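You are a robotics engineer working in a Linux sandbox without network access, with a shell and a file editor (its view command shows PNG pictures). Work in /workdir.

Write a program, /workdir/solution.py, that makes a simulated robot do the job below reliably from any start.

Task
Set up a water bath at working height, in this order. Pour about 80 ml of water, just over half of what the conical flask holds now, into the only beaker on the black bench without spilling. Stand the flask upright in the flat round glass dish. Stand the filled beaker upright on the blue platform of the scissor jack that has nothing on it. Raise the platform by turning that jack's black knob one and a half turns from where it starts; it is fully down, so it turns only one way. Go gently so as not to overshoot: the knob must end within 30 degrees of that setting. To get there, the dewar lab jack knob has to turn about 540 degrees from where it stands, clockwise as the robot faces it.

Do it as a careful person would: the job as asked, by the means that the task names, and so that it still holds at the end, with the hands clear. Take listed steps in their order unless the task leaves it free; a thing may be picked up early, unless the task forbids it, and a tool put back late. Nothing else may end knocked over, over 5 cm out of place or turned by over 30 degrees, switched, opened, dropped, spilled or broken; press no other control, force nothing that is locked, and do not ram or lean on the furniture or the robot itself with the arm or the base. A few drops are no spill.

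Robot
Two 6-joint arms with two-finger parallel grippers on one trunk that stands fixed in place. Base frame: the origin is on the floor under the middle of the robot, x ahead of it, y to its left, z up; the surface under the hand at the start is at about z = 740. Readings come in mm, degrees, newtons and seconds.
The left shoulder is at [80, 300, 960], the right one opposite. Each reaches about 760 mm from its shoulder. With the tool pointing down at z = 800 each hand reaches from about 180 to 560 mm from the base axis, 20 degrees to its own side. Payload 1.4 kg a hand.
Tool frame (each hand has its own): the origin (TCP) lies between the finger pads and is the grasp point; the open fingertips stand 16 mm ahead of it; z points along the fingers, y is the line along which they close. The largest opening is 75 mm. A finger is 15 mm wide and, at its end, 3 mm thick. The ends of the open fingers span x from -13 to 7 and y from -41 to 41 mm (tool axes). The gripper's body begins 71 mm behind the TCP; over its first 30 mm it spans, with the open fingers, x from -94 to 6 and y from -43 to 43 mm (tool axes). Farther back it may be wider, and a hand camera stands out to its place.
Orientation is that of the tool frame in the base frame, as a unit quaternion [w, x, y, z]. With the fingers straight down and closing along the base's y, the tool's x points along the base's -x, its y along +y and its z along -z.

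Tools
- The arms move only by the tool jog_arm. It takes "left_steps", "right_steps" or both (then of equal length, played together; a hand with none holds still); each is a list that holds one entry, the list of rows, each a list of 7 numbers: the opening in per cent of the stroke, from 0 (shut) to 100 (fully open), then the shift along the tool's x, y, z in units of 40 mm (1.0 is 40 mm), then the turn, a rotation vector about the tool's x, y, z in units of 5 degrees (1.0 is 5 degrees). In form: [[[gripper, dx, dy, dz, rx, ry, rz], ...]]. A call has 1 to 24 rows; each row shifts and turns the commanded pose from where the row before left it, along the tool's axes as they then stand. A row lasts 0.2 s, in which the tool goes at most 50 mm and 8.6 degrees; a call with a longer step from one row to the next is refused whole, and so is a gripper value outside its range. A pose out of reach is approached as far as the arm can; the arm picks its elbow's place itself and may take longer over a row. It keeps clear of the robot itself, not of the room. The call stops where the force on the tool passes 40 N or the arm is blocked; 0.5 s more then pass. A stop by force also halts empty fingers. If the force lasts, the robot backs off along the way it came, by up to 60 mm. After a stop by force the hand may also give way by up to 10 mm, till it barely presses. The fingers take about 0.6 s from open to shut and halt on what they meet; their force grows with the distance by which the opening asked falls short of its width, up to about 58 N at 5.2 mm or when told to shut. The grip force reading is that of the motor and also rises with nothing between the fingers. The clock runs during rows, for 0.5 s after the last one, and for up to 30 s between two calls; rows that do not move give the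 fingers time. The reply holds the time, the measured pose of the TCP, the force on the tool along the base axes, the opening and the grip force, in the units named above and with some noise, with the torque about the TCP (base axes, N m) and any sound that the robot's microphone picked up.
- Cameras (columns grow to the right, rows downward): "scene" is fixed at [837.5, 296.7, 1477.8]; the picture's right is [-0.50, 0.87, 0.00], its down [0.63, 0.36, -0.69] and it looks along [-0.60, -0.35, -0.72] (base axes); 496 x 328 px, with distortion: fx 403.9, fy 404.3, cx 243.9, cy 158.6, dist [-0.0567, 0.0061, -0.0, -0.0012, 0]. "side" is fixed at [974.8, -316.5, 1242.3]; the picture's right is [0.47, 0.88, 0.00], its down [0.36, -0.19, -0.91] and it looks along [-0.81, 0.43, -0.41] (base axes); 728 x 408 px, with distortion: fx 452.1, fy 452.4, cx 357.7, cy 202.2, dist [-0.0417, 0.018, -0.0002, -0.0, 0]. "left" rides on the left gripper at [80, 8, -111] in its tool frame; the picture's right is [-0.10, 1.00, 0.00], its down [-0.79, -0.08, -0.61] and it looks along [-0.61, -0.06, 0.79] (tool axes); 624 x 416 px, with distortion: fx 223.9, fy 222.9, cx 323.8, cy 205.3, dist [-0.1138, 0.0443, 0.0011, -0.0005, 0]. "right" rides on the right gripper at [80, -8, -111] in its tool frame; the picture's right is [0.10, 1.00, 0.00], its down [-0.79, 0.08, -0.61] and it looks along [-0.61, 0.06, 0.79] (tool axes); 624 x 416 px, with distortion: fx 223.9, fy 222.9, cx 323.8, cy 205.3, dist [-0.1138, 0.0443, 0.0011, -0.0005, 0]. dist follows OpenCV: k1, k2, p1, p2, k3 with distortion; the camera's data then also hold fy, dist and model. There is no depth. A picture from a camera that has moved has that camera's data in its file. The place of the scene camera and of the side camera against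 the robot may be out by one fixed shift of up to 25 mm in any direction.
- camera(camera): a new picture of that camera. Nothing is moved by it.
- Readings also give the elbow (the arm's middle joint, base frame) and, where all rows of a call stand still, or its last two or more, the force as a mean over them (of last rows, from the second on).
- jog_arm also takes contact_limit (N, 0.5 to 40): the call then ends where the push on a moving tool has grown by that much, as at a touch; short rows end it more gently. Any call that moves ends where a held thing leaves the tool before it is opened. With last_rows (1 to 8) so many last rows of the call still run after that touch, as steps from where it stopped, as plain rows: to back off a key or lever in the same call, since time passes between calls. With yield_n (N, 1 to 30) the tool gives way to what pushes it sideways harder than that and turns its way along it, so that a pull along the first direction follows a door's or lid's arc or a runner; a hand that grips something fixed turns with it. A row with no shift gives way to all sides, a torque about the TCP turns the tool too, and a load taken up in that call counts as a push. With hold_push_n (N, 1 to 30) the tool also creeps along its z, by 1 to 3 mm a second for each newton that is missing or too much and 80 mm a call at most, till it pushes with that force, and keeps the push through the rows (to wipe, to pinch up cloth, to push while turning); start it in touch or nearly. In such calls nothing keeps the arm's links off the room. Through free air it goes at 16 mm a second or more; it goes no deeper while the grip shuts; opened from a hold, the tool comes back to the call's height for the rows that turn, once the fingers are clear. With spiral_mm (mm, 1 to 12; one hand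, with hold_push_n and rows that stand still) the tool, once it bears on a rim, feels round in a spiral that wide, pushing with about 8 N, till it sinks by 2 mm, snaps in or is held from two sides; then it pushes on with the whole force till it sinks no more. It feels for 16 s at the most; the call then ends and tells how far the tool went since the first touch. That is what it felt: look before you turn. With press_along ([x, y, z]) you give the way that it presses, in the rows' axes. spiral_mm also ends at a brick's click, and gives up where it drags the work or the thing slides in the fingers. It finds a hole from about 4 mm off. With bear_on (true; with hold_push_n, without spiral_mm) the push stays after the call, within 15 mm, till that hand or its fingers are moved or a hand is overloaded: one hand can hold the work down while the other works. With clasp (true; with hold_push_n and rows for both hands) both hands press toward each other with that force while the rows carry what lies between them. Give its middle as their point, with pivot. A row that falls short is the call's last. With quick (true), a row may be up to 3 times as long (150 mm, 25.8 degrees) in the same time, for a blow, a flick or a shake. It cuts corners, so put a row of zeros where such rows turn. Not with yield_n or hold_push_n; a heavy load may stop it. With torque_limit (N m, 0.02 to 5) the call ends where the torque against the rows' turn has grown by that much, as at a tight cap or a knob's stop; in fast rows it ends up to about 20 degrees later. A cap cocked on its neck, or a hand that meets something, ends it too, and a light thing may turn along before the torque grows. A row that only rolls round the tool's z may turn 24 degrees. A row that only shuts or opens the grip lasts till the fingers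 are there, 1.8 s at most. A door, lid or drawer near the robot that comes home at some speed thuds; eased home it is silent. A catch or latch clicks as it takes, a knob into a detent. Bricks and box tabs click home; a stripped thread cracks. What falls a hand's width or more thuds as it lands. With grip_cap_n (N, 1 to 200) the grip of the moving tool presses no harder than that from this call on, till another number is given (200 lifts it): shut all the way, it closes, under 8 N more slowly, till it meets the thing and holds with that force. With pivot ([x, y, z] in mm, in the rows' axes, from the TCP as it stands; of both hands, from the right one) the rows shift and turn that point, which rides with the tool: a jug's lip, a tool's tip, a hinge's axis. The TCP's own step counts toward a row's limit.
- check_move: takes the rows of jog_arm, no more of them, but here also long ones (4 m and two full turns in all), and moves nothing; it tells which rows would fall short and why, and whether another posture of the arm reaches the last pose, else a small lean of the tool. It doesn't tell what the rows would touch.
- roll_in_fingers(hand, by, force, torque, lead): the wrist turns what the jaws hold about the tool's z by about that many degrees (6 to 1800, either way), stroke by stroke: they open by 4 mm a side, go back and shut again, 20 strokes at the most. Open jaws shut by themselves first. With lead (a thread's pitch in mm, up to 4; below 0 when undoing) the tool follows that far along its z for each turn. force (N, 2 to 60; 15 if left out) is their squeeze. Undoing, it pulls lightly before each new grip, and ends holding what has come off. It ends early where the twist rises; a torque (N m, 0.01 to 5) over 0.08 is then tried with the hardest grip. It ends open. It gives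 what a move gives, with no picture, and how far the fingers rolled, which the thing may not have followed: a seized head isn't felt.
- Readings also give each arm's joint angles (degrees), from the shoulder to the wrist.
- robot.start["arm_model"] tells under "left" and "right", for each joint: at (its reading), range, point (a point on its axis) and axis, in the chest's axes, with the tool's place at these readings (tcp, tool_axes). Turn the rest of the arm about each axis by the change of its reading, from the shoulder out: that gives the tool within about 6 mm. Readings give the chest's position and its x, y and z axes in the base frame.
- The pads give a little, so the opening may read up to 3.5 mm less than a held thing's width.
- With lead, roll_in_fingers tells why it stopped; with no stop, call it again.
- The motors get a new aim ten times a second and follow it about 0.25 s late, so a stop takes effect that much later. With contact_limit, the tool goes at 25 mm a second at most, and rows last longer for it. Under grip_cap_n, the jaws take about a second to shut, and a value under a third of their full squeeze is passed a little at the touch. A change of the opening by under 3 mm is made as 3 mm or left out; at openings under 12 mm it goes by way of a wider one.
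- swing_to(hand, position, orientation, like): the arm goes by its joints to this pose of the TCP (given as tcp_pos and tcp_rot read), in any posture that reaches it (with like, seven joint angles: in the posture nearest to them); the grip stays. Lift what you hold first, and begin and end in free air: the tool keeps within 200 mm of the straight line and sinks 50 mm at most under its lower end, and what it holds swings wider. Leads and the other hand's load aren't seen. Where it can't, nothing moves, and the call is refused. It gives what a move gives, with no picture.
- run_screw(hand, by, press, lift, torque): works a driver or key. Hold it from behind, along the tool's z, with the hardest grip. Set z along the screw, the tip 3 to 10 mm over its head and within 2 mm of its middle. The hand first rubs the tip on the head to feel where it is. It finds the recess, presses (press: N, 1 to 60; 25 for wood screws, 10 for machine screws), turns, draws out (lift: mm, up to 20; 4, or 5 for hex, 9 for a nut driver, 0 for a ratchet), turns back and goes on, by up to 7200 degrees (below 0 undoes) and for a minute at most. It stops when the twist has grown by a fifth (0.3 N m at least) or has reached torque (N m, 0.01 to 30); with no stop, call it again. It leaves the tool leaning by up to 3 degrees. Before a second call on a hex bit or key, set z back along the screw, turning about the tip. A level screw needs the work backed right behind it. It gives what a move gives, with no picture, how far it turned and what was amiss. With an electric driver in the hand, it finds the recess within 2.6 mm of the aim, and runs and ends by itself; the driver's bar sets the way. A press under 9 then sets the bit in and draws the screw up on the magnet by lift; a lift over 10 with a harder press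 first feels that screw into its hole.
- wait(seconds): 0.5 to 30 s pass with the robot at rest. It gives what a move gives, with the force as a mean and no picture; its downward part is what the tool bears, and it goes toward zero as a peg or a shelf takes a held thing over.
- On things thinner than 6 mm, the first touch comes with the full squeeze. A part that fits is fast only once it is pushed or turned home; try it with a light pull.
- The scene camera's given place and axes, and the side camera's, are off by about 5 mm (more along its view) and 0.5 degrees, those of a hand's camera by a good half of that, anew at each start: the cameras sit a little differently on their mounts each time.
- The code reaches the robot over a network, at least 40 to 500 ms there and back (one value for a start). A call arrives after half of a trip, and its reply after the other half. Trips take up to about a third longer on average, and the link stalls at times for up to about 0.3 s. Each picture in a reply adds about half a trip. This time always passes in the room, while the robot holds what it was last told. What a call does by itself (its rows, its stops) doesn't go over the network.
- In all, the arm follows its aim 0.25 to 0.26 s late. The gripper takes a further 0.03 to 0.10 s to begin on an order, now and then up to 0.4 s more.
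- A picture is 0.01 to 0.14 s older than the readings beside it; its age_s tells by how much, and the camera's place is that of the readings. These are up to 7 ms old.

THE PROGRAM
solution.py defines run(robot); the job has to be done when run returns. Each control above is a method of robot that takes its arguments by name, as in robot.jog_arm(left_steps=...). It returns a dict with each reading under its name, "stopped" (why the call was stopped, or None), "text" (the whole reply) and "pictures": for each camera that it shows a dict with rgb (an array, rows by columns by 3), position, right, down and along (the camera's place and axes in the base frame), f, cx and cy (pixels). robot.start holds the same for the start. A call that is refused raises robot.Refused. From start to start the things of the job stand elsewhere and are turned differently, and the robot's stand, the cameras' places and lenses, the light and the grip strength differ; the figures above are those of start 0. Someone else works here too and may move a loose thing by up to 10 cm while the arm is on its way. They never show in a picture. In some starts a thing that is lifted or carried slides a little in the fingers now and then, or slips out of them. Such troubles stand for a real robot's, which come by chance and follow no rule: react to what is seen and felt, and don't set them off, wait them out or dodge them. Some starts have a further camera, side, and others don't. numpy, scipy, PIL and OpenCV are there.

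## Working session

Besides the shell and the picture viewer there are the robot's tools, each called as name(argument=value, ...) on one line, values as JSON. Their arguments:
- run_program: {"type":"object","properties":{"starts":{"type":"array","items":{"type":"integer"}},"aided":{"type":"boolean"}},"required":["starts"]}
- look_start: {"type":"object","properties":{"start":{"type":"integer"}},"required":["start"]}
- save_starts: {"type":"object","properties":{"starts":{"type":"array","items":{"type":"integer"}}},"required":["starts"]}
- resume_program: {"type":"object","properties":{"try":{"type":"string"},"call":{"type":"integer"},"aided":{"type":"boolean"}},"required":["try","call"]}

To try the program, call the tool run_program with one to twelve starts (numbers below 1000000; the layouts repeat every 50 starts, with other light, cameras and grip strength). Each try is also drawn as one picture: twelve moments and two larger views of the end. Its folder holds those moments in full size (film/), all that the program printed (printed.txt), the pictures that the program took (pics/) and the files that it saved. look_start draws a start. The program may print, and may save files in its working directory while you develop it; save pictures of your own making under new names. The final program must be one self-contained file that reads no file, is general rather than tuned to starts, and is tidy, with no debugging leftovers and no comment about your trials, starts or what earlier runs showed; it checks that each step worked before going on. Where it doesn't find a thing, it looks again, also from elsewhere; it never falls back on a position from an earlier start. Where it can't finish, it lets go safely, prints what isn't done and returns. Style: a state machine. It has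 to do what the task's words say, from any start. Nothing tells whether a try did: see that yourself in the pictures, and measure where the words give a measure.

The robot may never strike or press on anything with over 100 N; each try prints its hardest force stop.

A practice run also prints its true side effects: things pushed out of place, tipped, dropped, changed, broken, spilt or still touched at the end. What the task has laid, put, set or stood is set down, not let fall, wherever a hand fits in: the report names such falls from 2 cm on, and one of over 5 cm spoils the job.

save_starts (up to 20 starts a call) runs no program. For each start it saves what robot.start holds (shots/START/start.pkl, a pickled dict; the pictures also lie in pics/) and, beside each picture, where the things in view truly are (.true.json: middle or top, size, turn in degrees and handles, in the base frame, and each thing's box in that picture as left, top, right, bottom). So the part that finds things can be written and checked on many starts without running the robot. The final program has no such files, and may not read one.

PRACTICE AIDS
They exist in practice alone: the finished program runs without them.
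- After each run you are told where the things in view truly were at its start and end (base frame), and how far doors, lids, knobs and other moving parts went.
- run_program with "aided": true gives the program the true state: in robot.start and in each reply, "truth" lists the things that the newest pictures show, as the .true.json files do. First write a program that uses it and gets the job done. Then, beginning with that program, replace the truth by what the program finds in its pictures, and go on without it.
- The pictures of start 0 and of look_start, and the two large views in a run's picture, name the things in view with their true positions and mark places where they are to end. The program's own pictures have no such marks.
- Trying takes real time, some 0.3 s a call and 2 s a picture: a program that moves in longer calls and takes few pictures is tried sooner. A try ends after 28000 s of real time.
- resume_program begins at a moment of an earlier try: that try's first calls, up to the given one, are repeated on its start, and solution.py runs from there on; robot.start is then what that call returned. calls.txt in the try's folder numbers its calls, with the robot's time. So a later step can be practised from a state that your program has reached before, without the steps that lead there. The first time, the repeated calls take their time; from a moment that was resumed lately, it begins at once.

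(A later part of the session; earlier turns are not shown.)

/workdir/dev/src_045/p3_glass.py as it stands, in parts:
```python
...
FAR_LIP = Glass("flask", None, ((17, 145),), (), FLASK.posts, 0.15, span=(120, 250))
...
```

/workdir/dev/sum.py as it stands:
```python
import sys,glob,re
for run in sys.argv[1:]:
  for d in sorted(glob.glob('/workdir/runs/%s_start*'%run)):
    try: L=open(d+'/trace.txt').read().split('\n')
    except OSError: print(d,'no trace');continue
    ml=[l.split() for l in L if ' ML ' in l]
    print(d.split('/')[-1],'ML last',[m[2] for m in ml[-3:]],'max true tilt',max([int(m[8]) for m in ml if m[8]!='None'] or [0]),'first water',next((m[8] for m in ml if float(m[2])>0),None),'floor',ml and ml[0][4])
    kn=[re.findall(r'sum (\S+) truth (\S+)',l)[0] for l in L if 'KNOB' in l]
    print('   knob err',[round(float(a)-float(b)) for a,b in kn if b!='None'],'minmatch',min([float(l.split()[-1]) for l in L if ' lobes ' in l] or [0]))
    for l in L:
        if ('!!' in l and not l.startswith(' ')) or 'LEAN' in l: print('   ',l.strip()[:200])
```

```bash
cd /workdir && python3 dev/sum.py 045
```

```text
045_start100 ML last ['76.6', '77.5', '77.5'] max true tilt 88 first water 83 floor 3.25
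   knob err [0, -1, -1, 0, -1, -1, 0, -1, 0, -1, -2, 0, 0, -1, 0, -1, 0, 0] minmatch 0.75
    386 LEAN m 1.16 [ 390.54 -179.67  751.5 ] [-1. -1.  0.] true 1
045_start109 ML last ['84.5', '83.6', '84.5'] max true tilt 90 first water 84 floor 2.75
   knob err [0, 0, 0, 0, -1, 0, 0, -1, 0, -1, -1, 1, -1, 0, 1, 0, 0, -1] minmatch 0.7
    249 stand_flask !! Trouble('the flask cannot be gripped where it stands')
    358 LEAN m 1.15 [ 525.39 -305.71  751.5 ] [0. 1. 0.] true 1
045_start150 ML last ['81.0', '81.0', '80.1'] max true tilt 89 first water 83 floor 4.25
   knob err [0, 0, 0, 0, 0, 1, 0, 1, 0, 0, 0, 1, -1, 0, 0, 0, 0, 0] minmatch 0.69
    344 LEAN m 1.15 [ 395.82 -177.46  751.5 ] [ 0. -2.  0.] true 1
045_start151 ML last ['79.3', '79.3', '80.1'] max true tilt 89 first water 83 floor 3.50
   knob err [0, -1, -1, 0, 0, -1, -1, 0, 0, 0, -1, 0, 0, -2, 0, -2, 0, -1] minmatch 0.68
    269 LEAN m 1.14 [ 374.57 -282.39  751.5 ] [0. 2. 0.] true 2
045_start152 ML last ['86.2', '86.2', '86.2'] max true tilt 90 first water 84 floor 3.00
   knob err [0, 0, 0, 1, 0, 0, 1, 0, 0, 0, 0, 1, 0, 0, 0, 0, 0] minmatch 0.7
    301 LEAN m 1.10 [ 442.15 -237.51  751.5 ] [ 1. -1.  0.] true 2
045_start153 ML last ['80.1', '80.1', '80.1'] max true tilt 90 first water 84 floor 3.25
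   knob err [0, 1, 0, 1, 0, 1, 1, 0, 1, 1, -1, 1, 0, 0, 1, 0, 0, -1] minmatch 0.73
    288 LEAN m 1.10 [ 427.19 -206.76  751.5 ] [-2.  0.  0.] true 1
045_start154 ML last ['83.6', '83.6', '83.6'] max true tilt 90 first water 84 floor 3.25
   knob err [0, 1, 0, 0, 1, 0, 0, 0, 0, 1, 0, 2, 0, -1, 0, 2, 1] minmatch 0.72
    237 stand_flask !! Trouble('the flask has slid in the fingers')
    362 LEAN m 1.01 [ 299.4  -278.38  751.5 ] [-1.  0.  0.] true 1
045_start155 ML last ['79.3', '78.4', '79.3'] max true tilt 89 first water 84 floor 2.50
   knob err [0, 0, 0, -1, 1, 0, 0, 0, -1, 0, 0, 0, 0, -1, 0, 0, -1] minmatch 0.75
    115 pour !! Trouble('the right arm was stopped: stopped in row 12 (right hand): the held thing left the tool; the commanded pose is now the measured one')
    446 LEAN m 1.16 [ 259.74 -326.73  751.5 ] [1. 2. 0.] true 2
```

```bash
cd /workdir && grep -n -B22 -A14 "cannot be gripped" runs/045_start109/trace.txt | cut -c1-220 | head -60; echo; grep -n -B12 -A16 "left the tool" runs/045_start155/trace.txt | cut -c1-220 | head -50
```

```text
36-  188 ML 75.8 floor 2.75 tilt 93.0 true 90
37-  188 ML 75.8 floor 2.75 tilt 93.0 true 90
38-  194 ML 81.0 floor 2.75 tilt 93.8 true 90
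39-  194 ML 81.0 floor 2.75 tilt 93.8 true 90
40-  202 ML 84.5 floor 2.75 tilt 87.0 true 84
41-  202 ML 83.6 floor 2.75 tilt 87.0 true 84
42-  202 ML 84.5 floor 2.75 tilt 87.0 true 84
43-  202 fill [] -> True 
44-210 FIT flask foot shift [12.3  1.   1.6] ddip 6.0 m 0.75 true tilt 52
45-210 FIT flask foot shift [12.1  1.   3.6] ddip 6.0 m 0.51 true tilt 52
46-210 FIT flask foot shift [61.9  1.  23.3] ddip 33.0 m 0.52 true tilt 52
47-210 pour [] -> put_flask_back 
48-    222 FIT flask foot shift [5.9 1.  6.2] ddip 3.0 m 0.27 true tilt 6
49-    222 FIT flask foot shift [ -0.   1. -12.] ddip 0.0 m 0.15 true tilt 6
50-      231 touch_down ['right'] -> 737.4114476423038 
51-    231 lower ['right'] -> True 
52-    238 let_go ['right'] -> None [('conical', [648.0, -208.0, 812.0], 0), ('lab bea', [416.0, 193.0, 787.0], 0), ('petri d', [522.0, -310.0, 747.0], 0)]
53-  238 stand ['right'] -> None 
54-238 put_flask_back [] -> next_step 
55-    244 spot ['dish'] -> [ 520.56 -302.91  740.  ] 
56-  244 locate ['dish', 'right'] -> [ 520.56 -302.91  740.  ] 
57-      249 spot ['flask'] -> [ 646.19 -199.91  740.  ] 
58:    249 close_in !! Trouble('the flask cannot be gripped where it stands')
59:  249 take !! Trouble('the flask cannot be gripped where it stands')
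60:249 stand_flask !! Trouble('the flask cannot be gripped where it stands')
61-  251 free_hand ['left'] -> None 
62-  252 free_hand ['right'] -> None 
63-  279 survey [] -> None {'beaker': [412.6, 202.2, 740.0], 'dish': [521.6, -300.5, 740.0], 'flask': [644.4, -198.5, 740.0]}
64-279 recover [] -> next_step 
65-    287 spot ['dish'] -> [ 521.61 -302.48  740.  ] 
66-  287 locate ['dish', 'right'] -> [ 521.61 -302.48  740.  ] 
67-      291 spot ['flask'] -> [ 645.86 -199.23  740.  ] 
68-    306 FIT flask foot shift [4.1 1.  3. ] ddip 2.0 m 0.42 true tilt 1
69-    306 FIT flask foot shift [ 10.7  -1.  -31.2] ddip 4.0 m 0.19 true tilt 1
70-    306 FIT flask foot shift [ 1.1  2.5 -0. ] ddip 0.5 m 0.59 true tilt 1
71-    306 check_grip ['right'] ->  [(35.1, np.float64(39.9))]
72-  306 take ['right', 'flask', 40] -> None [(35.1, np.float64(39.9))]
73-    315 FIT flask foot shift [4.1 1.  3. ] ddip 2.0 m 0.51 true tilt 1
74-    315 FIT flask foot shift [  4.8   1.  -16.5] ddip 2.0 m 0.38 true tilt 1

1-  76 survey [] -> None {'flask': [467.6, -231.5, 740.0], 'beaker': [364.5, 276.2, 740.0], 'dish': [258.1, -323.5, 740.0]}
2-76 prepare [] -> next_step 
3-    84 spot ['beaker'] -> [365.21 276.96 740.  ] 
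4-  84 locate ['beaker', 'left'] -> [365.21 276.96 740.  ] 
5-84 arrange [] -> pour 
6-      90 spot ['flask'] -> [ 468.34 -229.5   740.  ] 
7-    108 FIT flask foot shift [ 6.3  0.  -2.9] ddip 3.0 m 0.31 true tilt 2
8-    108 FIT flask foot shift [ -6.8  -1.  -11.8] ddip -3.0 m 0.10 true tilt 2
9-    108 check_grip ['right'] ->  [(36.0, np.float64(14.8))]
10-  108 take ['right', 'flask', 15] -> None [(36.0, np.float64(14.8))]
11:  115 carry !! Trouble('the right arm was stopped: stopped in row 12 (right hand): the held thing left the tool; the commanded pose is now the measured one')
12:115 pour !! Trouble('the right arm was stopped: stopped in row 12 (right hand): the held thing left the tool; the commanded pose is now the measured one')
13-  116 free_hand ['left'] -> None 
14-  125 free_hand ['right'] -> None 
15-  160 survey [] -> None {'beaker': [365.7, 275.9, 740.0], 'dish': [256.7, -324.5, 740.0], 'flask': [503.2, -170.3, 740.0]}
16-160 recover [] -> next_step 
17-    167 spot ['beaker'] -> [365.95 276.66 740.  ] 
18-  167 locate ['beaker', 'left'] -> [365.95 276.66 740.  ] 
19-167 arrange [] -> pour 
20-      174 spot ['flask'] -> [ 503.73 -169.77  740.  ] 
21-    193 FIT flask foot shift [-6.2  0.  -2.9] ddip -3.0 m 0.35 true tilt 1
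22-    193 FIT flask foot shift [ -7.1  -1.  -20.8] ddip -3.0 m 0.11 true tilt 1
23-    193 check_grip ['right'] ->  [(35.0, np.float64(15.2))]
24-  193 take ['right', 'flask', 15] -> None [(35.0, np.float64(15.2))]
25-  209 FIT flask foot shift [ 0.   0.  -1.5] ddip 0.0 m 0.50 true tilt 54
26-  209 FIT flask foot shift [ -7.   -1.  -17.8] ddip -3.0 m 0.12 true tilt 54
27-  209 check_grip ['right'] ->  [(34.6, np.float64(15.2))]
28-209 FIT flask foot shift [-6.   1.   0.1] ddip -3.0 m 0.79 true tilt 54
```

```bash
cd /workdir && cat src/p7_rig.py
```

```text
# ---------------------------------------------------------------- both arms in the room

PARKED = np.array([-8.0, 0, 85, 60, 90, 0])
SURVEY_VIEWS = (((-70, 230, -30, 58, 330), (-150, 320, 0, 62, 290), (-70, 230, 25, 55, 330)),
                ((20, 220, 0, 55, 280), (-170, 120, 0, 60, 280), (-120, 420, 0, 62, 280)))
OTHER = {"left": "right", "right": "left"}
JACK_VIEWS = ((0, 52, 320), (-45, 58, 290), (35, 50, 335), (-20, 65, 300), (15, 45, 360))


class Rig:
    """The two arms, what is known of the bench, and the moves and looks that the steps are made of."""

    def __init__(self, robot):
        self.robot = robot
        self.calibration = Calibration()
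        self.arms = {hand: Arm(robot, hand, self.calibration) for hand in SIDE}
        self.places, self.leans = {}, {}
        self.rough_jack, self.ceiling = None, 925.0

    @property
    def jack(self):
        return self.calibration.jack or self.rough_jack

    def axes_of(self, thing):
        return turn(self.leans.get(thing, np.zeros(3)))

    def room(self, hand, without=(), other=None):
        """What this hand must keep clear of; `other` stands in for the other arm's joint angles."""
        neighbour = self.arms[OTHER[hand]]
        posts = [(place, radius, place[2] + top) for thing, place in self.places.items() if thing not in without
                 for radius, top in thing.posts]
        if other is None or neighbour.thing is not None:
            other = neighbour.q
        balls = arm_balls(neighbour, other, neighbour.width)
        if neighbour.thing is not None:
            balls = np.vstack([balls, balls_at(neighbour.thing.balls(), neighbour.load_pose)])
        return Room(self.jack, posts, balls, self.ceiling)

    def go(self, hand, pose):
        """Takes an empty hand to a pose by a free way; the other arm makes room if it must."""
        arm = self.arms[hand]
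        q = arm.joints(pose)
        if self.room(hand).arm_gaps(arm_balls(arm, q)).min() < 15:
            self.park(OTHER[hand])
        path = find_route(arm, q, self.room(hand))
        if path is None and self.park(OTHER[hand]):
            path = find_route(arm, q, self.room(hand))
        if path is None:
            raise Trouble("the %s arm has no free way" % hand)
        arm.sag = np.zeros(6)
        if arm.follow_joints(path):
            raise Trouble("the %s arm was stopped on its way" % hand)

    def park(self, hand):
        """Draws an empty arm back out of the way. Returns whether it moved."""
        arm = self.arms[hand]
        if arm.thing is not None or abs(arm.target - PARKED).max() < 1:
            return False
        path = find_route(arm, PARKED, self.room(hand))
        if path is None:
            return False
        arm.sag = np.zeros(6)
        arm.follow_joints(path)
        arm.regain_step()
        return True

    def viewpoint(self, hand, point, az, elevation, distance, above=22.0, room=None):
        """The free pose nearest to the wanted one from which the hand's camera sees a point, or None."""
        room = room or self.room(hand, other=PARKED)
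        options = sorted(itertools.product((0, -10, 10, -20, 20, -35, 35, -50, 50), (0, -6, 6, -13, 13, 20),
                                           (0, -20, 20, -40, 40), (0, 40)),
                         key=lambda o: abs(o[0]) + 2 * abs(o[1]) + abs(o[2]) / 4 + o[3] / 2)
        for more_az, more_elevation, roll, more_distance in options:
            pose = look_pose(hand, point, az + more_az, elevation + more_elevation, distance + more_distance, above, roll)
            q = self.calibration.joints_for(hand, pose)
            eye = pose[0] + pose[1] @ CAMERA_PLACE[hand]
            if joint_margin(q) > 5 and room.clearance(self.arms[hand], q) > 15 and not room.hides(eye, point):
                return pose
        return None

    def look_at(self, hand, point, swing, elevation, distance, spread=0.3):
        """A picture of a point, taken `swing` degrees off the line from the shoulder, inward if positive."""
        az = azimuth(point - arm_root(hand)) + swing * SIDE[hand]
        pose = self.viewpoint(hand, point, az, elevation, distance)
        if pose is None:
            return None
        self.go(hand, pose)
        return self.arms[hand].look(spread)

    def find_jack(self):
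        """Finds the jack and calibrates both arms against it."""
        for arm in self.arms.values():
            arm.grip(75)
            arm.move(moved(arm.aim, max(0.0, 960 - arm.aim[0][2]) * UP))
            arm.regain_step()
        first = [View(name, picture) for name, picture in self.robot.start["pictures"].items()]
        for view in first:
            if view.name in SIDE:
                view.hide_hand(75)
        self.rough_jack = find_platform(first, (540, 0), 300)[0]
        self.calibration.jack = None
        if not any(self.sight_jack(hand) for hand in ("right", "left")):
            raise Trouble("the empty scissor jack was not found")
        for hand in ("right", "left"):
            self.calibrate(hand)

    def sight_jack(self, hand):
        """Looks for the platform with one hand, and tells by its sides' lengths which way the jack faces."""
        for spot in (self.rough_jack.origin, (540, 0), (540, -200), (540, 200)):
            view = self.look_at(hand, at_height(spot, PLATE_TOP), 0, 52, 320)
            jack, share = find_platform([view], spot, 260) if view else (None, 0)
            if share > 0.6:
                break
        else:
            return False
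        self.rough_jack = jack
        views = [view] + [self.look_at(hand, at_height(jack.origin, PLATE_TOP), *way) for way in JACK_VIEWS[1:3]]
        trials = []
        for yaw in (jack.yaw - 90, jack.yaw, jack.yaw + 90):
            if abs(yaw) < 70:
                trial = Calibration(Jack(*jack.origin[:2], yaw))
                for view in filter(None, views):
                    trial.add(copy.deepcopy(view), 1.3 if len(trial.views) < 2 else 0.5)
                trials.append(trial)
        best = max(trials, key=Calibration.merit)
        if len(best.views) >= 2:
            vars(self.calibration).update(vars(best))
        return self.calibration.jack is not None

    def calibrate(self, hand):
        for way in JACK_VIEWS:
            count = sum(view.name == hand for view in self.calibration.views)
            if count >= 3:
                return
            self.look_at(hand, at_height(self.jack.origin, PLATE_TOP), *way, spread=1.3 if count < 2 else 0.5)
        if sum(view.name == hand for view in self.calibration.views) < 2:
            raise Trouble("the %s camera could not be aligned with the jack" % hand)

    def free_places(self, thing, centre, half, cell, unsure=(), ruled_out=()):
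        """Places on the bench round `centre` where the thing could be standing."""
        places = plan_grid(centre, half, cell, BENCH).reshape(-1, 3)
        room = Room(self.jack, [(place, other.radius, BENCH + 50) for other, place in self.places.items()
                                if other not in (thing, *unsure) and place[2] < BENCH + 20]
                    + [(place, 0, BENCH + 50) for place in ruled_out])
        gap = room.gaps(np.c_[places + 6 * UP, np.zeros(len(places))], bench=False)
        own = self.jack.to_own(places)
        return places[(gap > thing.radius - 12) & (own[:, 0] > BENCH_EDGE) & (own[:, 0] < 190) & (abs(own[:, 1]) < 520)]

    def search(self, thing, views, places):
        """The best of these places for a thing, and its match. Taller glassware is masked, as its rings mislead."""
        poses = {other: (place, self.axes_of(other)) for other, place in self.places.items()}
        poses.update({arm.thing: arm.load_pose for arm in self.arms.values() if arm.thing is not None})
        views = [copy.copy(view) for view in views if view is not None]
        for view, other in itertools.product(views, poses):
            if other.height > thing.height:
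                other.hide_in(view, poses[other])
        return thing.search(views, places.reshape(-1, 3), self.axes_of(thing))

    def spot(self, thing, view):
        """Where one picture shows the thing near its last known place, or None."""
        known = self.places[thing]
        places = self.free_places(thing, known, 125, 3.0) if known[2] == BENCH else plan_grid(known, 60, 3.0, known[2])
        place, match = self.search(thing, [view], places)
        return place if match > thing.threshold else None

    def survey(self, things, ruled_out=()):
        """Searches the work area for these things from more and more viewpoints, in the end on the platform too."""
        missing, views = list(things), {hand: [] for hand in SIDE}
        self.ceiling = 890.0
        for ways in SURVEY_VIEWS:
            for hand in SIDE:
                for ahead, aside, *way in ways:
                    views[hand].append(self.look_at(hand, self.jack.to_base([ahead, aside * SIDE[hand], BENCH]), *way))
                self.park(hand)
            for thing in list(missing):
                areas = [(hand, self.free_places(thing, self.jack.to_base([-30, 250 * side, 0]), 300, 4.0, missing, ruled_out))
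                         for hand, side in SIDE.items()]
                if ways is SURVEY_VIEWS[-1]:
                    areas += [(hand, self.jack.to_base(plan_grid((0, 0), 100, 4.0, PLATE_TOP))) for hand in SIDE]
                self.leans.pop(thing, None)
                place, match = max((self.search(thing, views[hand], places) for hand, places in areas), key=lambda found: found[1])
                if match > thing.threshold:
                    self.places[thing] = place
                    missing.remove(thing)
            if not missing:
                self.ceiling = None
                return
        raise Trouble("not found: the " + ", the ".join(thing.name for thing in missing))

    def locate(self, thing, hand):
        """Looks at a thing from close by until two looks in a row agree on where it stands."""
        last, ruled_out = self.places.get(thing), []
        for attempt in range(3):
            if attempt or thing not in self.places:
                self.survey([thing], ruled_out)
            for swing in (0, -30, 25):
                view = self.look_at(hand, self.places[thing] + 0.3 * thing.height * UP, swing, 52, 260)
                place = view and self.spot(thing, view)
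                if place is not None:
                    self.places[thing] = place
                    if last is not None and np.linalg.norm(place - last) < 7:
                        return place
                    last = place
            ruled_out.append(self.places[thing])
        raise Trouble("the %s could not be located" % thing.name)

    def margin(self, hand, poses, room, opening=75.0, load=None, enough=-90.0):
        """The least of joint margin (degrees) and clearance (mm) over these poses; stops early below `enough`."""
        least = np.inf
        for pose in poses:
            q = self.calibration.joints_for(hand, pose)
            least = min(least, joint_margin(q))
            if least > enough:
                least = min(least, room.clearance(self.arms[hand], q, opening, load))
            if least <= enough:
                break
        return least

    def best(self, hand, options, poses_of, room, opening=75.0, load=None, plenty=25.0):
        """The first of the options with plenty of margin, else the one with the most: (option, margin)."""
        best = (None, -20.0)
        for option in options:
            margin = self.margin(hand, poses_of(option), room, opening, load, best[1])
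            if margin > best[1]:
                best = (option, margin)
            if margin >= plenty:
                break
        return best

    def carry(self, hand, goal):
        """Takes the held thing to a tool pose in free air: up as far as needed, round the shoulder, and down."""
        arm, root = self.arms[hand], arm_root(hand)
        start = arm.aim

        def route(height, inward):
            ends = [(at_height(p, max(p[2], height)), R) for p, R in (start, goal)]
            bearings, radii = zip(*((azimuth(p - root), np.hypot(*(p - root)[:2])) for p, _ in ends))
            turning = [rot_z(-bearing) @ R for bearing, (_, R) in zip(bearings, ends)]
            swing, twist = wrap(bearings[1] - bearings[0]), turn_of(turning[1] @ turning[0].T)
            across = [(at_height(root + (np.interp(t, (0, 1), radii) - inward * np.sin(np.pi * t)) * heading(bearings[0] + swing * t),
                                 np.interp(t, (0, 1), (ends[0][0][2], ends[1][0][2]))),
                       rot_z(bearings[0] + swing * t) @ turn(twist * t) @ turning[0]) for t in np.linspace(0, 1, 13)]
            return [start, *across, goal]

        def poses_of(option):
            stations = route(*option)
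            return [pose for a, b in zip(stations, stations[1:]) for pose in between(a, b, 25, 8)]

        lowest = max(start[0][2], goal[0][2])
        options = [(lowest + up, inward) for up in (0, 30, 60, 100, 140) for inward in (0, 50, -50, 100, -100)]
        for enough in (6.0, 0.0):
            room = self.room(hand)
            wanted = min(15.0, self.margin(hand, (start, goal), room, arm.width, arm.load_balls) - 1)
            option, margin = self.best(hand, options, poses_of, room, arm.width, arm.load_balls, wanted)
            if margin >= min(wanted, enough) and margin > -12:
                return arm.lead(smooth(route(*option), 14, 3))
            self.park(OTHER[hand])
        raise Trouble("there is no free way for the %s" % arm.thing.name)
```

```bash
cd /workdir; python3 - <<'EOF'
import json,glob
for f in glob.glob('/workdir/shots/0/pics/*scene*.true.json'):
    d=json.load(open(f));print(d.keys())
    for t in d['things']:
        if any(k in t['name'] for k in('flask','dish','beaker')): print(t)
EOF
```

```text
dict_keys(['time_s', 'things'])
{'name': 'conical flask', 'centre': [536.0, -155.0, 812.0], 'size': [84.0, 84.0, 145.0], 'yaw': -92.0, 'tilt': 0, 'foot_top_z': [740.0, 885.0], 'box': [108, 189, 152, 256]}
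{'name': 'lab beaker', 'centre': [490.0, 248.0, 787.0], 'size': [75.0, 71.0, 95.0], 'yaw': -87.0, 'tilt': 0, 'foot_top_z': [740.0, 835.0], 'box': [297, 271, 346, 331]}
{'name': 'petri dish', 'centre': [384.0, -174.0, 747.0], 'size': [88.0, 88.0, 14.0], 'yaw': -127.0, 'tilt': 0, 'foot_top_z': [740.0, 754.0], 'box': [149, 171, 188, 203]}
```

View /workdir/runs/045_start155/film.png

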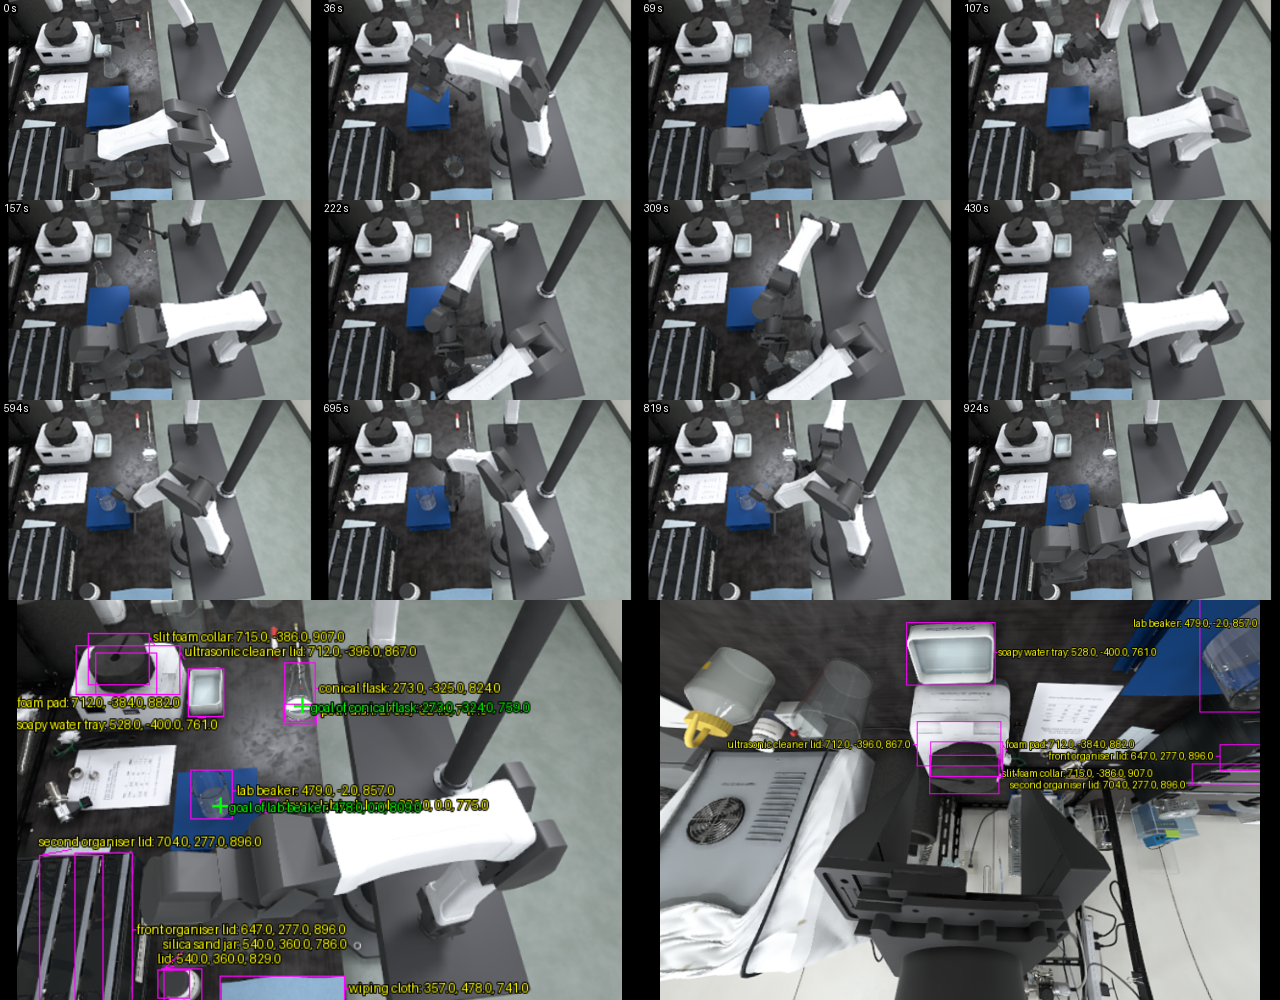

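run_program(starts=[156,157,158,159,160,161,162,163,164,165,166,167], aided=true)

```text
start 156: the program ran to its end; ended at 809 s after 471 calls; force stops 0; side effects: none; picture: runs/046_start156/film.png
truly, at the start (base frame, mm): conical flask middle [565.0, -274.0, 812.0], turned 3.0 degrees; lab beaker middle [395.0, 240.0, 787.0], turned 136.0 degrees; petri dish middle [347.0, -179.0, 747.0], turned 107.0 degrees; dewar lab jack top top [530.0, 0.0, 796.0], turned -90.0 degrees; dewar lab jack knob middle [433.0, 0.0, 768.0], turned to -0.0 degrees (shut 0.0, open 5040.0); lid middle [590.0, 360.0, 829.0], turned -90.0 degrees; silica sand jar middle [590.0, 360.0, 786.0], turned -90.0 degrees; wiping cloth middle [407.0, 478.0, 741.0], its own corners [[284.0, 604.0, 741.0], [280.0, 365.0, 741.0], [521.0, 358.0, 741.0], [526.0, 597.0, 741.0]], 100% lying open; soapy water tray middle [578.0, -400.0, 761.0], turned -90.0 degrees; lid middle [590.0, 440.0, 829.0], turned -90.0 degrees; silica gel jar middle [590.0, 440.0, 786.0], turned -90.0 degrees; front organiser lid middle [697.0, 277.0, 896.0], turned to -0.0 degrees (shut 0.0, open 100.0); lab thermometer middle [310.0, -550.0, 745.0], turned -90.0 degrees; dewar lab jack thrust collar middle [440.0, 0.0, 768.0], slid to -0.0 (shut -2.0, open 70.0); marker pen middle [380.0, -600.0, 749.0], turned -90.0 degrees; dewar lab jack lower inner arm middle [486.0, 0.0, 764.0], turned to -0.0 degrees (shut -2.0, open 62.0)
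truly, at the end (base frame, mm): conical flask middle [348.0, -180.0, 824.0], turned 25.0 degrees; lab beaker middle [532.0, -1.0, 857.0], turned 158.0 degrees; petri dish middle [348.0, -180.0, 747.0], turned 104.0 degrees; dewar lab jack top top [530.0, 0.0, 810.0], turned -90.0 degrees; dewar lab jack knob middle [434.0, 0.0, 775.0], turned to 540.3 degrees (shut 0.0, open 5040.0); lid middle [590.0, 360.0, 829.0], turned -90.0 degrees; lid middle [590.0, 440.0, 829.0], turned -90.0 degrees; front organiser lid middle [697.0, 277.0, 896.0], turned to -0.0 degrees (shut 0.0, open 100.0); silica sand jar middle [590.0, 360.0, 786.0], turned -90.0 degrees; silica gel jar middle [590.0, 440.0, 786.0], turned -90.0 degrees; wiping cloth middle [407.0, 478.0, 741.0], its own corners [[284.0, 604.0, 741.0], [280.0, 365.0, 741.0], [521.0, 358.0, 741.0], [526.0, 597.0, 741.0]], 100% lying open; soapy water tray middle [578.0, -400.0, 761.0], turned -90.0 degrees; slit foam collar middle [765.0, -386.0, 907.0]; second organiser lid middle [754.0, 277.0, 896.0], turned to -0.0 degrees (shut 0.0, open 100.0); foam pad middle [762.0, -384.0, 882.0]; lab thermometer middle [310.0, -550.0, 745.0], turned -90.0 degrees
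truly, parts that move: dewar lab jack knob turns from 0 (shut) to 5040 (open) degrees: -0 at the start, -0 to 540.3 on the way, 540.3 at the end; front organiser lid turns from 0 (shut) to 100 (open) degrees: -0 at the start, -0 to -0 on the way, -0 at the end; dewar lab jack thrust collar slides from -2 (shut) to 70 (open) mm: -0 at the start, -0 to 6.8 on the way, 6.8 at the end; dewar lab jack lower inner arm turns from -2 (shut) to 62 (open) degrees: -0 at the start, -0 to 2.4 on the way, 2.4 at the end; second organiser lid turns from 0 (shut) to 100 (open) degrees: -0 at the start, -0 to -0 on the way, -0 at the end; dewar lab jack platform slides from 0 (shut) to 126 (open) mm: -0 at the start, -0 to 13.5 on the way, 13.5 at the end; dewar lab jack upper outer arm turns from -2 (shut) to 62 (open) degrees: -0 at the start, -0 to 4.9 on the way, 4.9 at the end; dewar lab jack lower outer arm turns from -2 (shut) to 62 (open) degrees: -0 at the start, -0 to 4.9 on the way, 4.9 at the end
Trouble: the right arm was stopped: stopped in row 7 (right hand): the held thing left the tool; the commanded pose is now the measured one

start 157: the program ran to its end; ended at 724 s after 504 calls; force stops 0; side effects: none; picture: runs/046_start157/film.png
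truly, at the start (base frame, mm): conical flask middle [571.0, -291.0, 812.0], turned 110.0 degrees; lab beaker middle [381.0, 254.0, 787.0], turned 154.0 degrees; petri dish middle [397.0, -445.0, 747.0], turned -12.0 degrees; dewar lab jack top top [530.0, -50.0, 796.0], turned -90.0 degrees; dewar lab jack knob middle [433.0, -50.0, 768.0], turned to -0.0 degrees (shut 0.0, open 5040.0); wiping cloth middle [407.0, 428.0, 741.0], its own corners [[284.0, 554.0, 741.0], [280.0, 315.0, 741.0], [521.0, 308.0, 741.0], [526.0, 547.0, 741.0]], 100% lying open; lid middle [590.0, 310.0, 829.0], turned -90.0 degrees; lid middle [590.0, 390.0, 829.0], turned -90.0 degrees; silica sand jar middle [590.0, 310.0, 786.0], turned -90.0 degrees; silica gel jar middle [590.0, 390.0, 786.0], turned -90.0 degrees; soapy water tray middle [578.0, -450.0, 761.0], turned -90.0 degrees; dewar lab jack thrust collar middle [440.0, -50.0, 768.0], slid to -0.0 (shut -2.0, open 70.0); dewar lab jack upper inner arm middle [498.0, -50.0, 779.0], turned to -0.0 degrees (shut -2.0, open 62.0); dewar lab jack lower inner arm middle [486.0, -50.0, 764.0], turned to -0.0 degrees (shut -2.0, open 62.0); dewar lab jack platform middle [530.0, -50.0, 793.0], slid to -0.0 (shut 0.0, open 126.0); front organiser lid middle [697.0, 227.0, 896.0], turned to -0.0 degrees (shut 0.0, open 100.0)
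truly, at the end (base frame, mm): conical flask middle [405.0, -447.0, 824.0], turned 84.0 degrees; lab beaker middle [530.0, -51.0, 857.0], turned 165.0 degrees; petri dish middle [405.0, -447.0, 747.0], turned -13.0 degrees; dewar lab jack top top [529.0, -50.0, 809.0], turned -90.0 degrees; dewar lab jack knob middle [433.0, -50.0, 775.0], turned to 538.4 degrees (shut 0.0, open 5040.0); lid middle [590.0, 390.0, 829.0], turned -90.0 degrees; lid middle [590.0, 310.0, 829.0], turned -90.0 degrees; wiping cloth middle [407.0, 428.0, 741.0], its own corners [[284.0, 554.0, 741.0], [280.0, 315.0, 741.0], [521.0, 308.0, 741.0], [526.0, 547.0, 741.0]], 100% lying open; silica gel jar middle [590.0, 390.0, 786.0], turned -90.0 degrees; silica sand jar middle [590.0, 310.0, 786.0], turned -90.0 degrees; front organiser lid middle [697.0, 227.0, 896.0], turned to -0.0 degrees (shut 0.0, open 100.0); soapy water tray middle [578.0, -450.0, 761.0], turned -90.0 degrees; slit foam collar middle [765.0, -436.0, 907.0]; second organiser lid middle [754.0, 227.0, 896.0], turned to -0.0 degrees (shut 0.0, open 100.0); foam pad middle [762.0, -434.0, 882.0]; ultrasonic cleaner lid middle [762.0, -446.0, 867.0], turned to -0.0 degrees (shut 0.0, open 100.0)
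truly, parts that move: dewar lab jack knob turns from 0 (shut) to 5040 (open) degrees: -0 at the start, -0 to 538.4 on the way, 538.4 at the end; dewar lab jack thrust collar slides from -2 (shut) to 70 (open) mm: -0 at the start, -0 to 6.8 on the way, 6.8 at the end; dewar lab jack upper inner arm turns from -2 (shut) to 62 (open) degrees: -0 at the start, -0 to 4.8 on the way, 4.8 at the end; dewar lab jack lower inner arm turns from -2 (shut) to 62 (open) degrees: -0 at the start, -0 to 2.4 on the way, 2.4 at the end; dewar lab jack platform slides from 0 (shut) to 126 (open) mm: -0 at the start, -0 to 13.5 on the way, 13.5 at the end; front organiser lid turns from 0 (shut) to 100 (open) degrees: -0 at the start, -0 to -0 on the way, -0 at the end; dewar lab jack upper outer arm turns from -2 (shut) to 62 (open) degrees: -0 at the start, -0 to 4.8 on the way, 4.8 at the end; dewar lab jack lower outer arm turns from -2 (shut) to 62 (open) degrees: -0 at the start, -0 to 4.8 on the way, 4.8 at the end
Trouble: the flask does not sit in the dish

start 158: the program ran to its end; ended at 755 s after 446 calls; force stops 0; side effects: none; picture: runs/046_start158/film.png
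truly, at the start (base frame, mm): conical flask middle [636.0, -239.0, 812.0], turned 84.0 degrees; lab beaker middle [450.0, 273.0, 787.0], turned -84.0 degrees; petri dish middle [382.0, -312.0, 747.0], turned 124.0 degrees; dewar lab jack top top [580.0, 0.0, 796.0], turned -90.0 degrees; dewar lab jack knob middle [483.0, 0.0, 768.0], turned to -0.0 degrees (shut 0.0, open 5040.0); wiping cloth middle [457.0, 478.0, 741.0], its own corners [[334.0, 604.0, 741.0], [330.0, 365.0, 741.0], [571.0, 358.0, 741.0], [576.0, 597.0, 741.0]], 100% lying open; lid middle [640.0, 360.0, 829.0], turned -90.0 degrees; silica sand jar middle [640.0, 360.0, 786.0], turned -90.0 degrees; soapy water tray middle [628.0, -400.0, 761.0], turned -90.0 degrees; lid middle [640.0, 440.0, 829.0], turned -90.0 degrees; lab thermometer middle [360.0, -550.0, 745.0], turned -90.0 degrees; silica gel jar middle [640.0, 440.0, 786.0], turned -90.0 degrees; marker pen middle [430.0, -600.0, 749.0], turned -90.0 degrees; dewar lab jack thrust collar middle [490.0, 0.0, 768.0], slid to -0.0 (shut -2.0, open 70.0); front organiser lid middle [747.0, 277.0, 896.0], turned to -0.0 degrees (shut 0.0, open 100.0); dewar lab jack lower inner arm middle [536.0, 0.0, 764.0], turned to -0.0 degrees (shut -2.0, open 62.0)
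truly, at the end (base frame, mm): conical flask middle [382.0, -312.0, 824.0], turned 74.0 degrees; lab beaker middle [578.0, -2.0, 857.0], turned -80.0 degrees; petri dish middle [383.0, -312.0, 747.0], turned 122.0 degrees; dewar lab jack top top [578.0, 0.0, 809.0], turned -90.0 degrees; dewar lab jack knob middle [482.0, 0.0, 775.0], turned to 537.6 degrees (shut 0.0, open 5040.0); lid middle [640.0, 360.0, 829.0], turned -90.0 degrees; lid middle [640.0, 440.0, 829.0], turned -90.0 degrees; wiping cloth middle [457.0, 478.0, 741.0], its own corners [[334.0, 604.0, 741.0], [330.0, 365.0, 741.0], [571.0, 358.0, 741.0], [576.0, 597.0, 741.0]], 100% lying open; silica sand jar middle [640.0, 360.0, 786.0], turned -90.0 degrees; front organiser lid middle [747.0, 277.0, 896.0], turned to -0.0 degrees (shut 0.0, open 100.0); silica gel jar middle [640.0, 440.0, 786.0], turned -90.0 degrees; soapy water tray middle [628.0, -400.0, 761.0], turned -90.0 degrees; lab thermometer middle [360.0, -550.0, 745.0], turned -90.0 degrees; marker pen middle [430.0, -600.0, 749.0], turned -90.0 degrees; slit foam collar middle [815.0, -386.0, 907.0]; second organiser lid middle [804.0, 277.0, 896.0], turned to -0.0 degrees (shut 0.0, open 100.0)
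truly, parts that move: dewar lab jack knob turns from 0 (shut) to 5040 (open) degrees: -0 at the start, -0 to 537.6 on the way, 537.6 at the end; dewar lab jack thrust collar slides from -2 (shut) to 70 (open) mm: -0 at the start, -0 to 6.8 on the way, 6.8 at the end; front organiser lid turns from 0 (shut) to 100 (open) degrees: -0 at the start, -0 to -0 on the way, -0 at the end; dewar lab jack lower inner arm turns from -2 (shut) to 62 (open) degrees: -0 at the start, -0 to 2.4 on the way, 2.4 at the end; dewar lab jack upper inner arm turns from -2 (shut) to 62 (open) degrees: -0 at the start, -0 to 4.8 on the way, 4.8 at the end; dewar lab jack platform slides from 0 (shut) to 126 (open) mm: -0 at the start, -0 to 13.4 on the way, 13.4 at the end; dewar lab jack upper outer arm turns from -2 (shut) to 62 (open) degrees: -0 at the start, -0 to 4.8 on the way, 4.8 at the end; dewar lab jack lower outer arm turns from -2 (shut) to 62 (open) degrees: -0 at the start, -0 to 4.8 on the way, 4.8 at the end

start 159: the program ran to its end; ended at 702 s after 414 calls; force stops 0; side effects: none; picture: runs/046_start159/film.png
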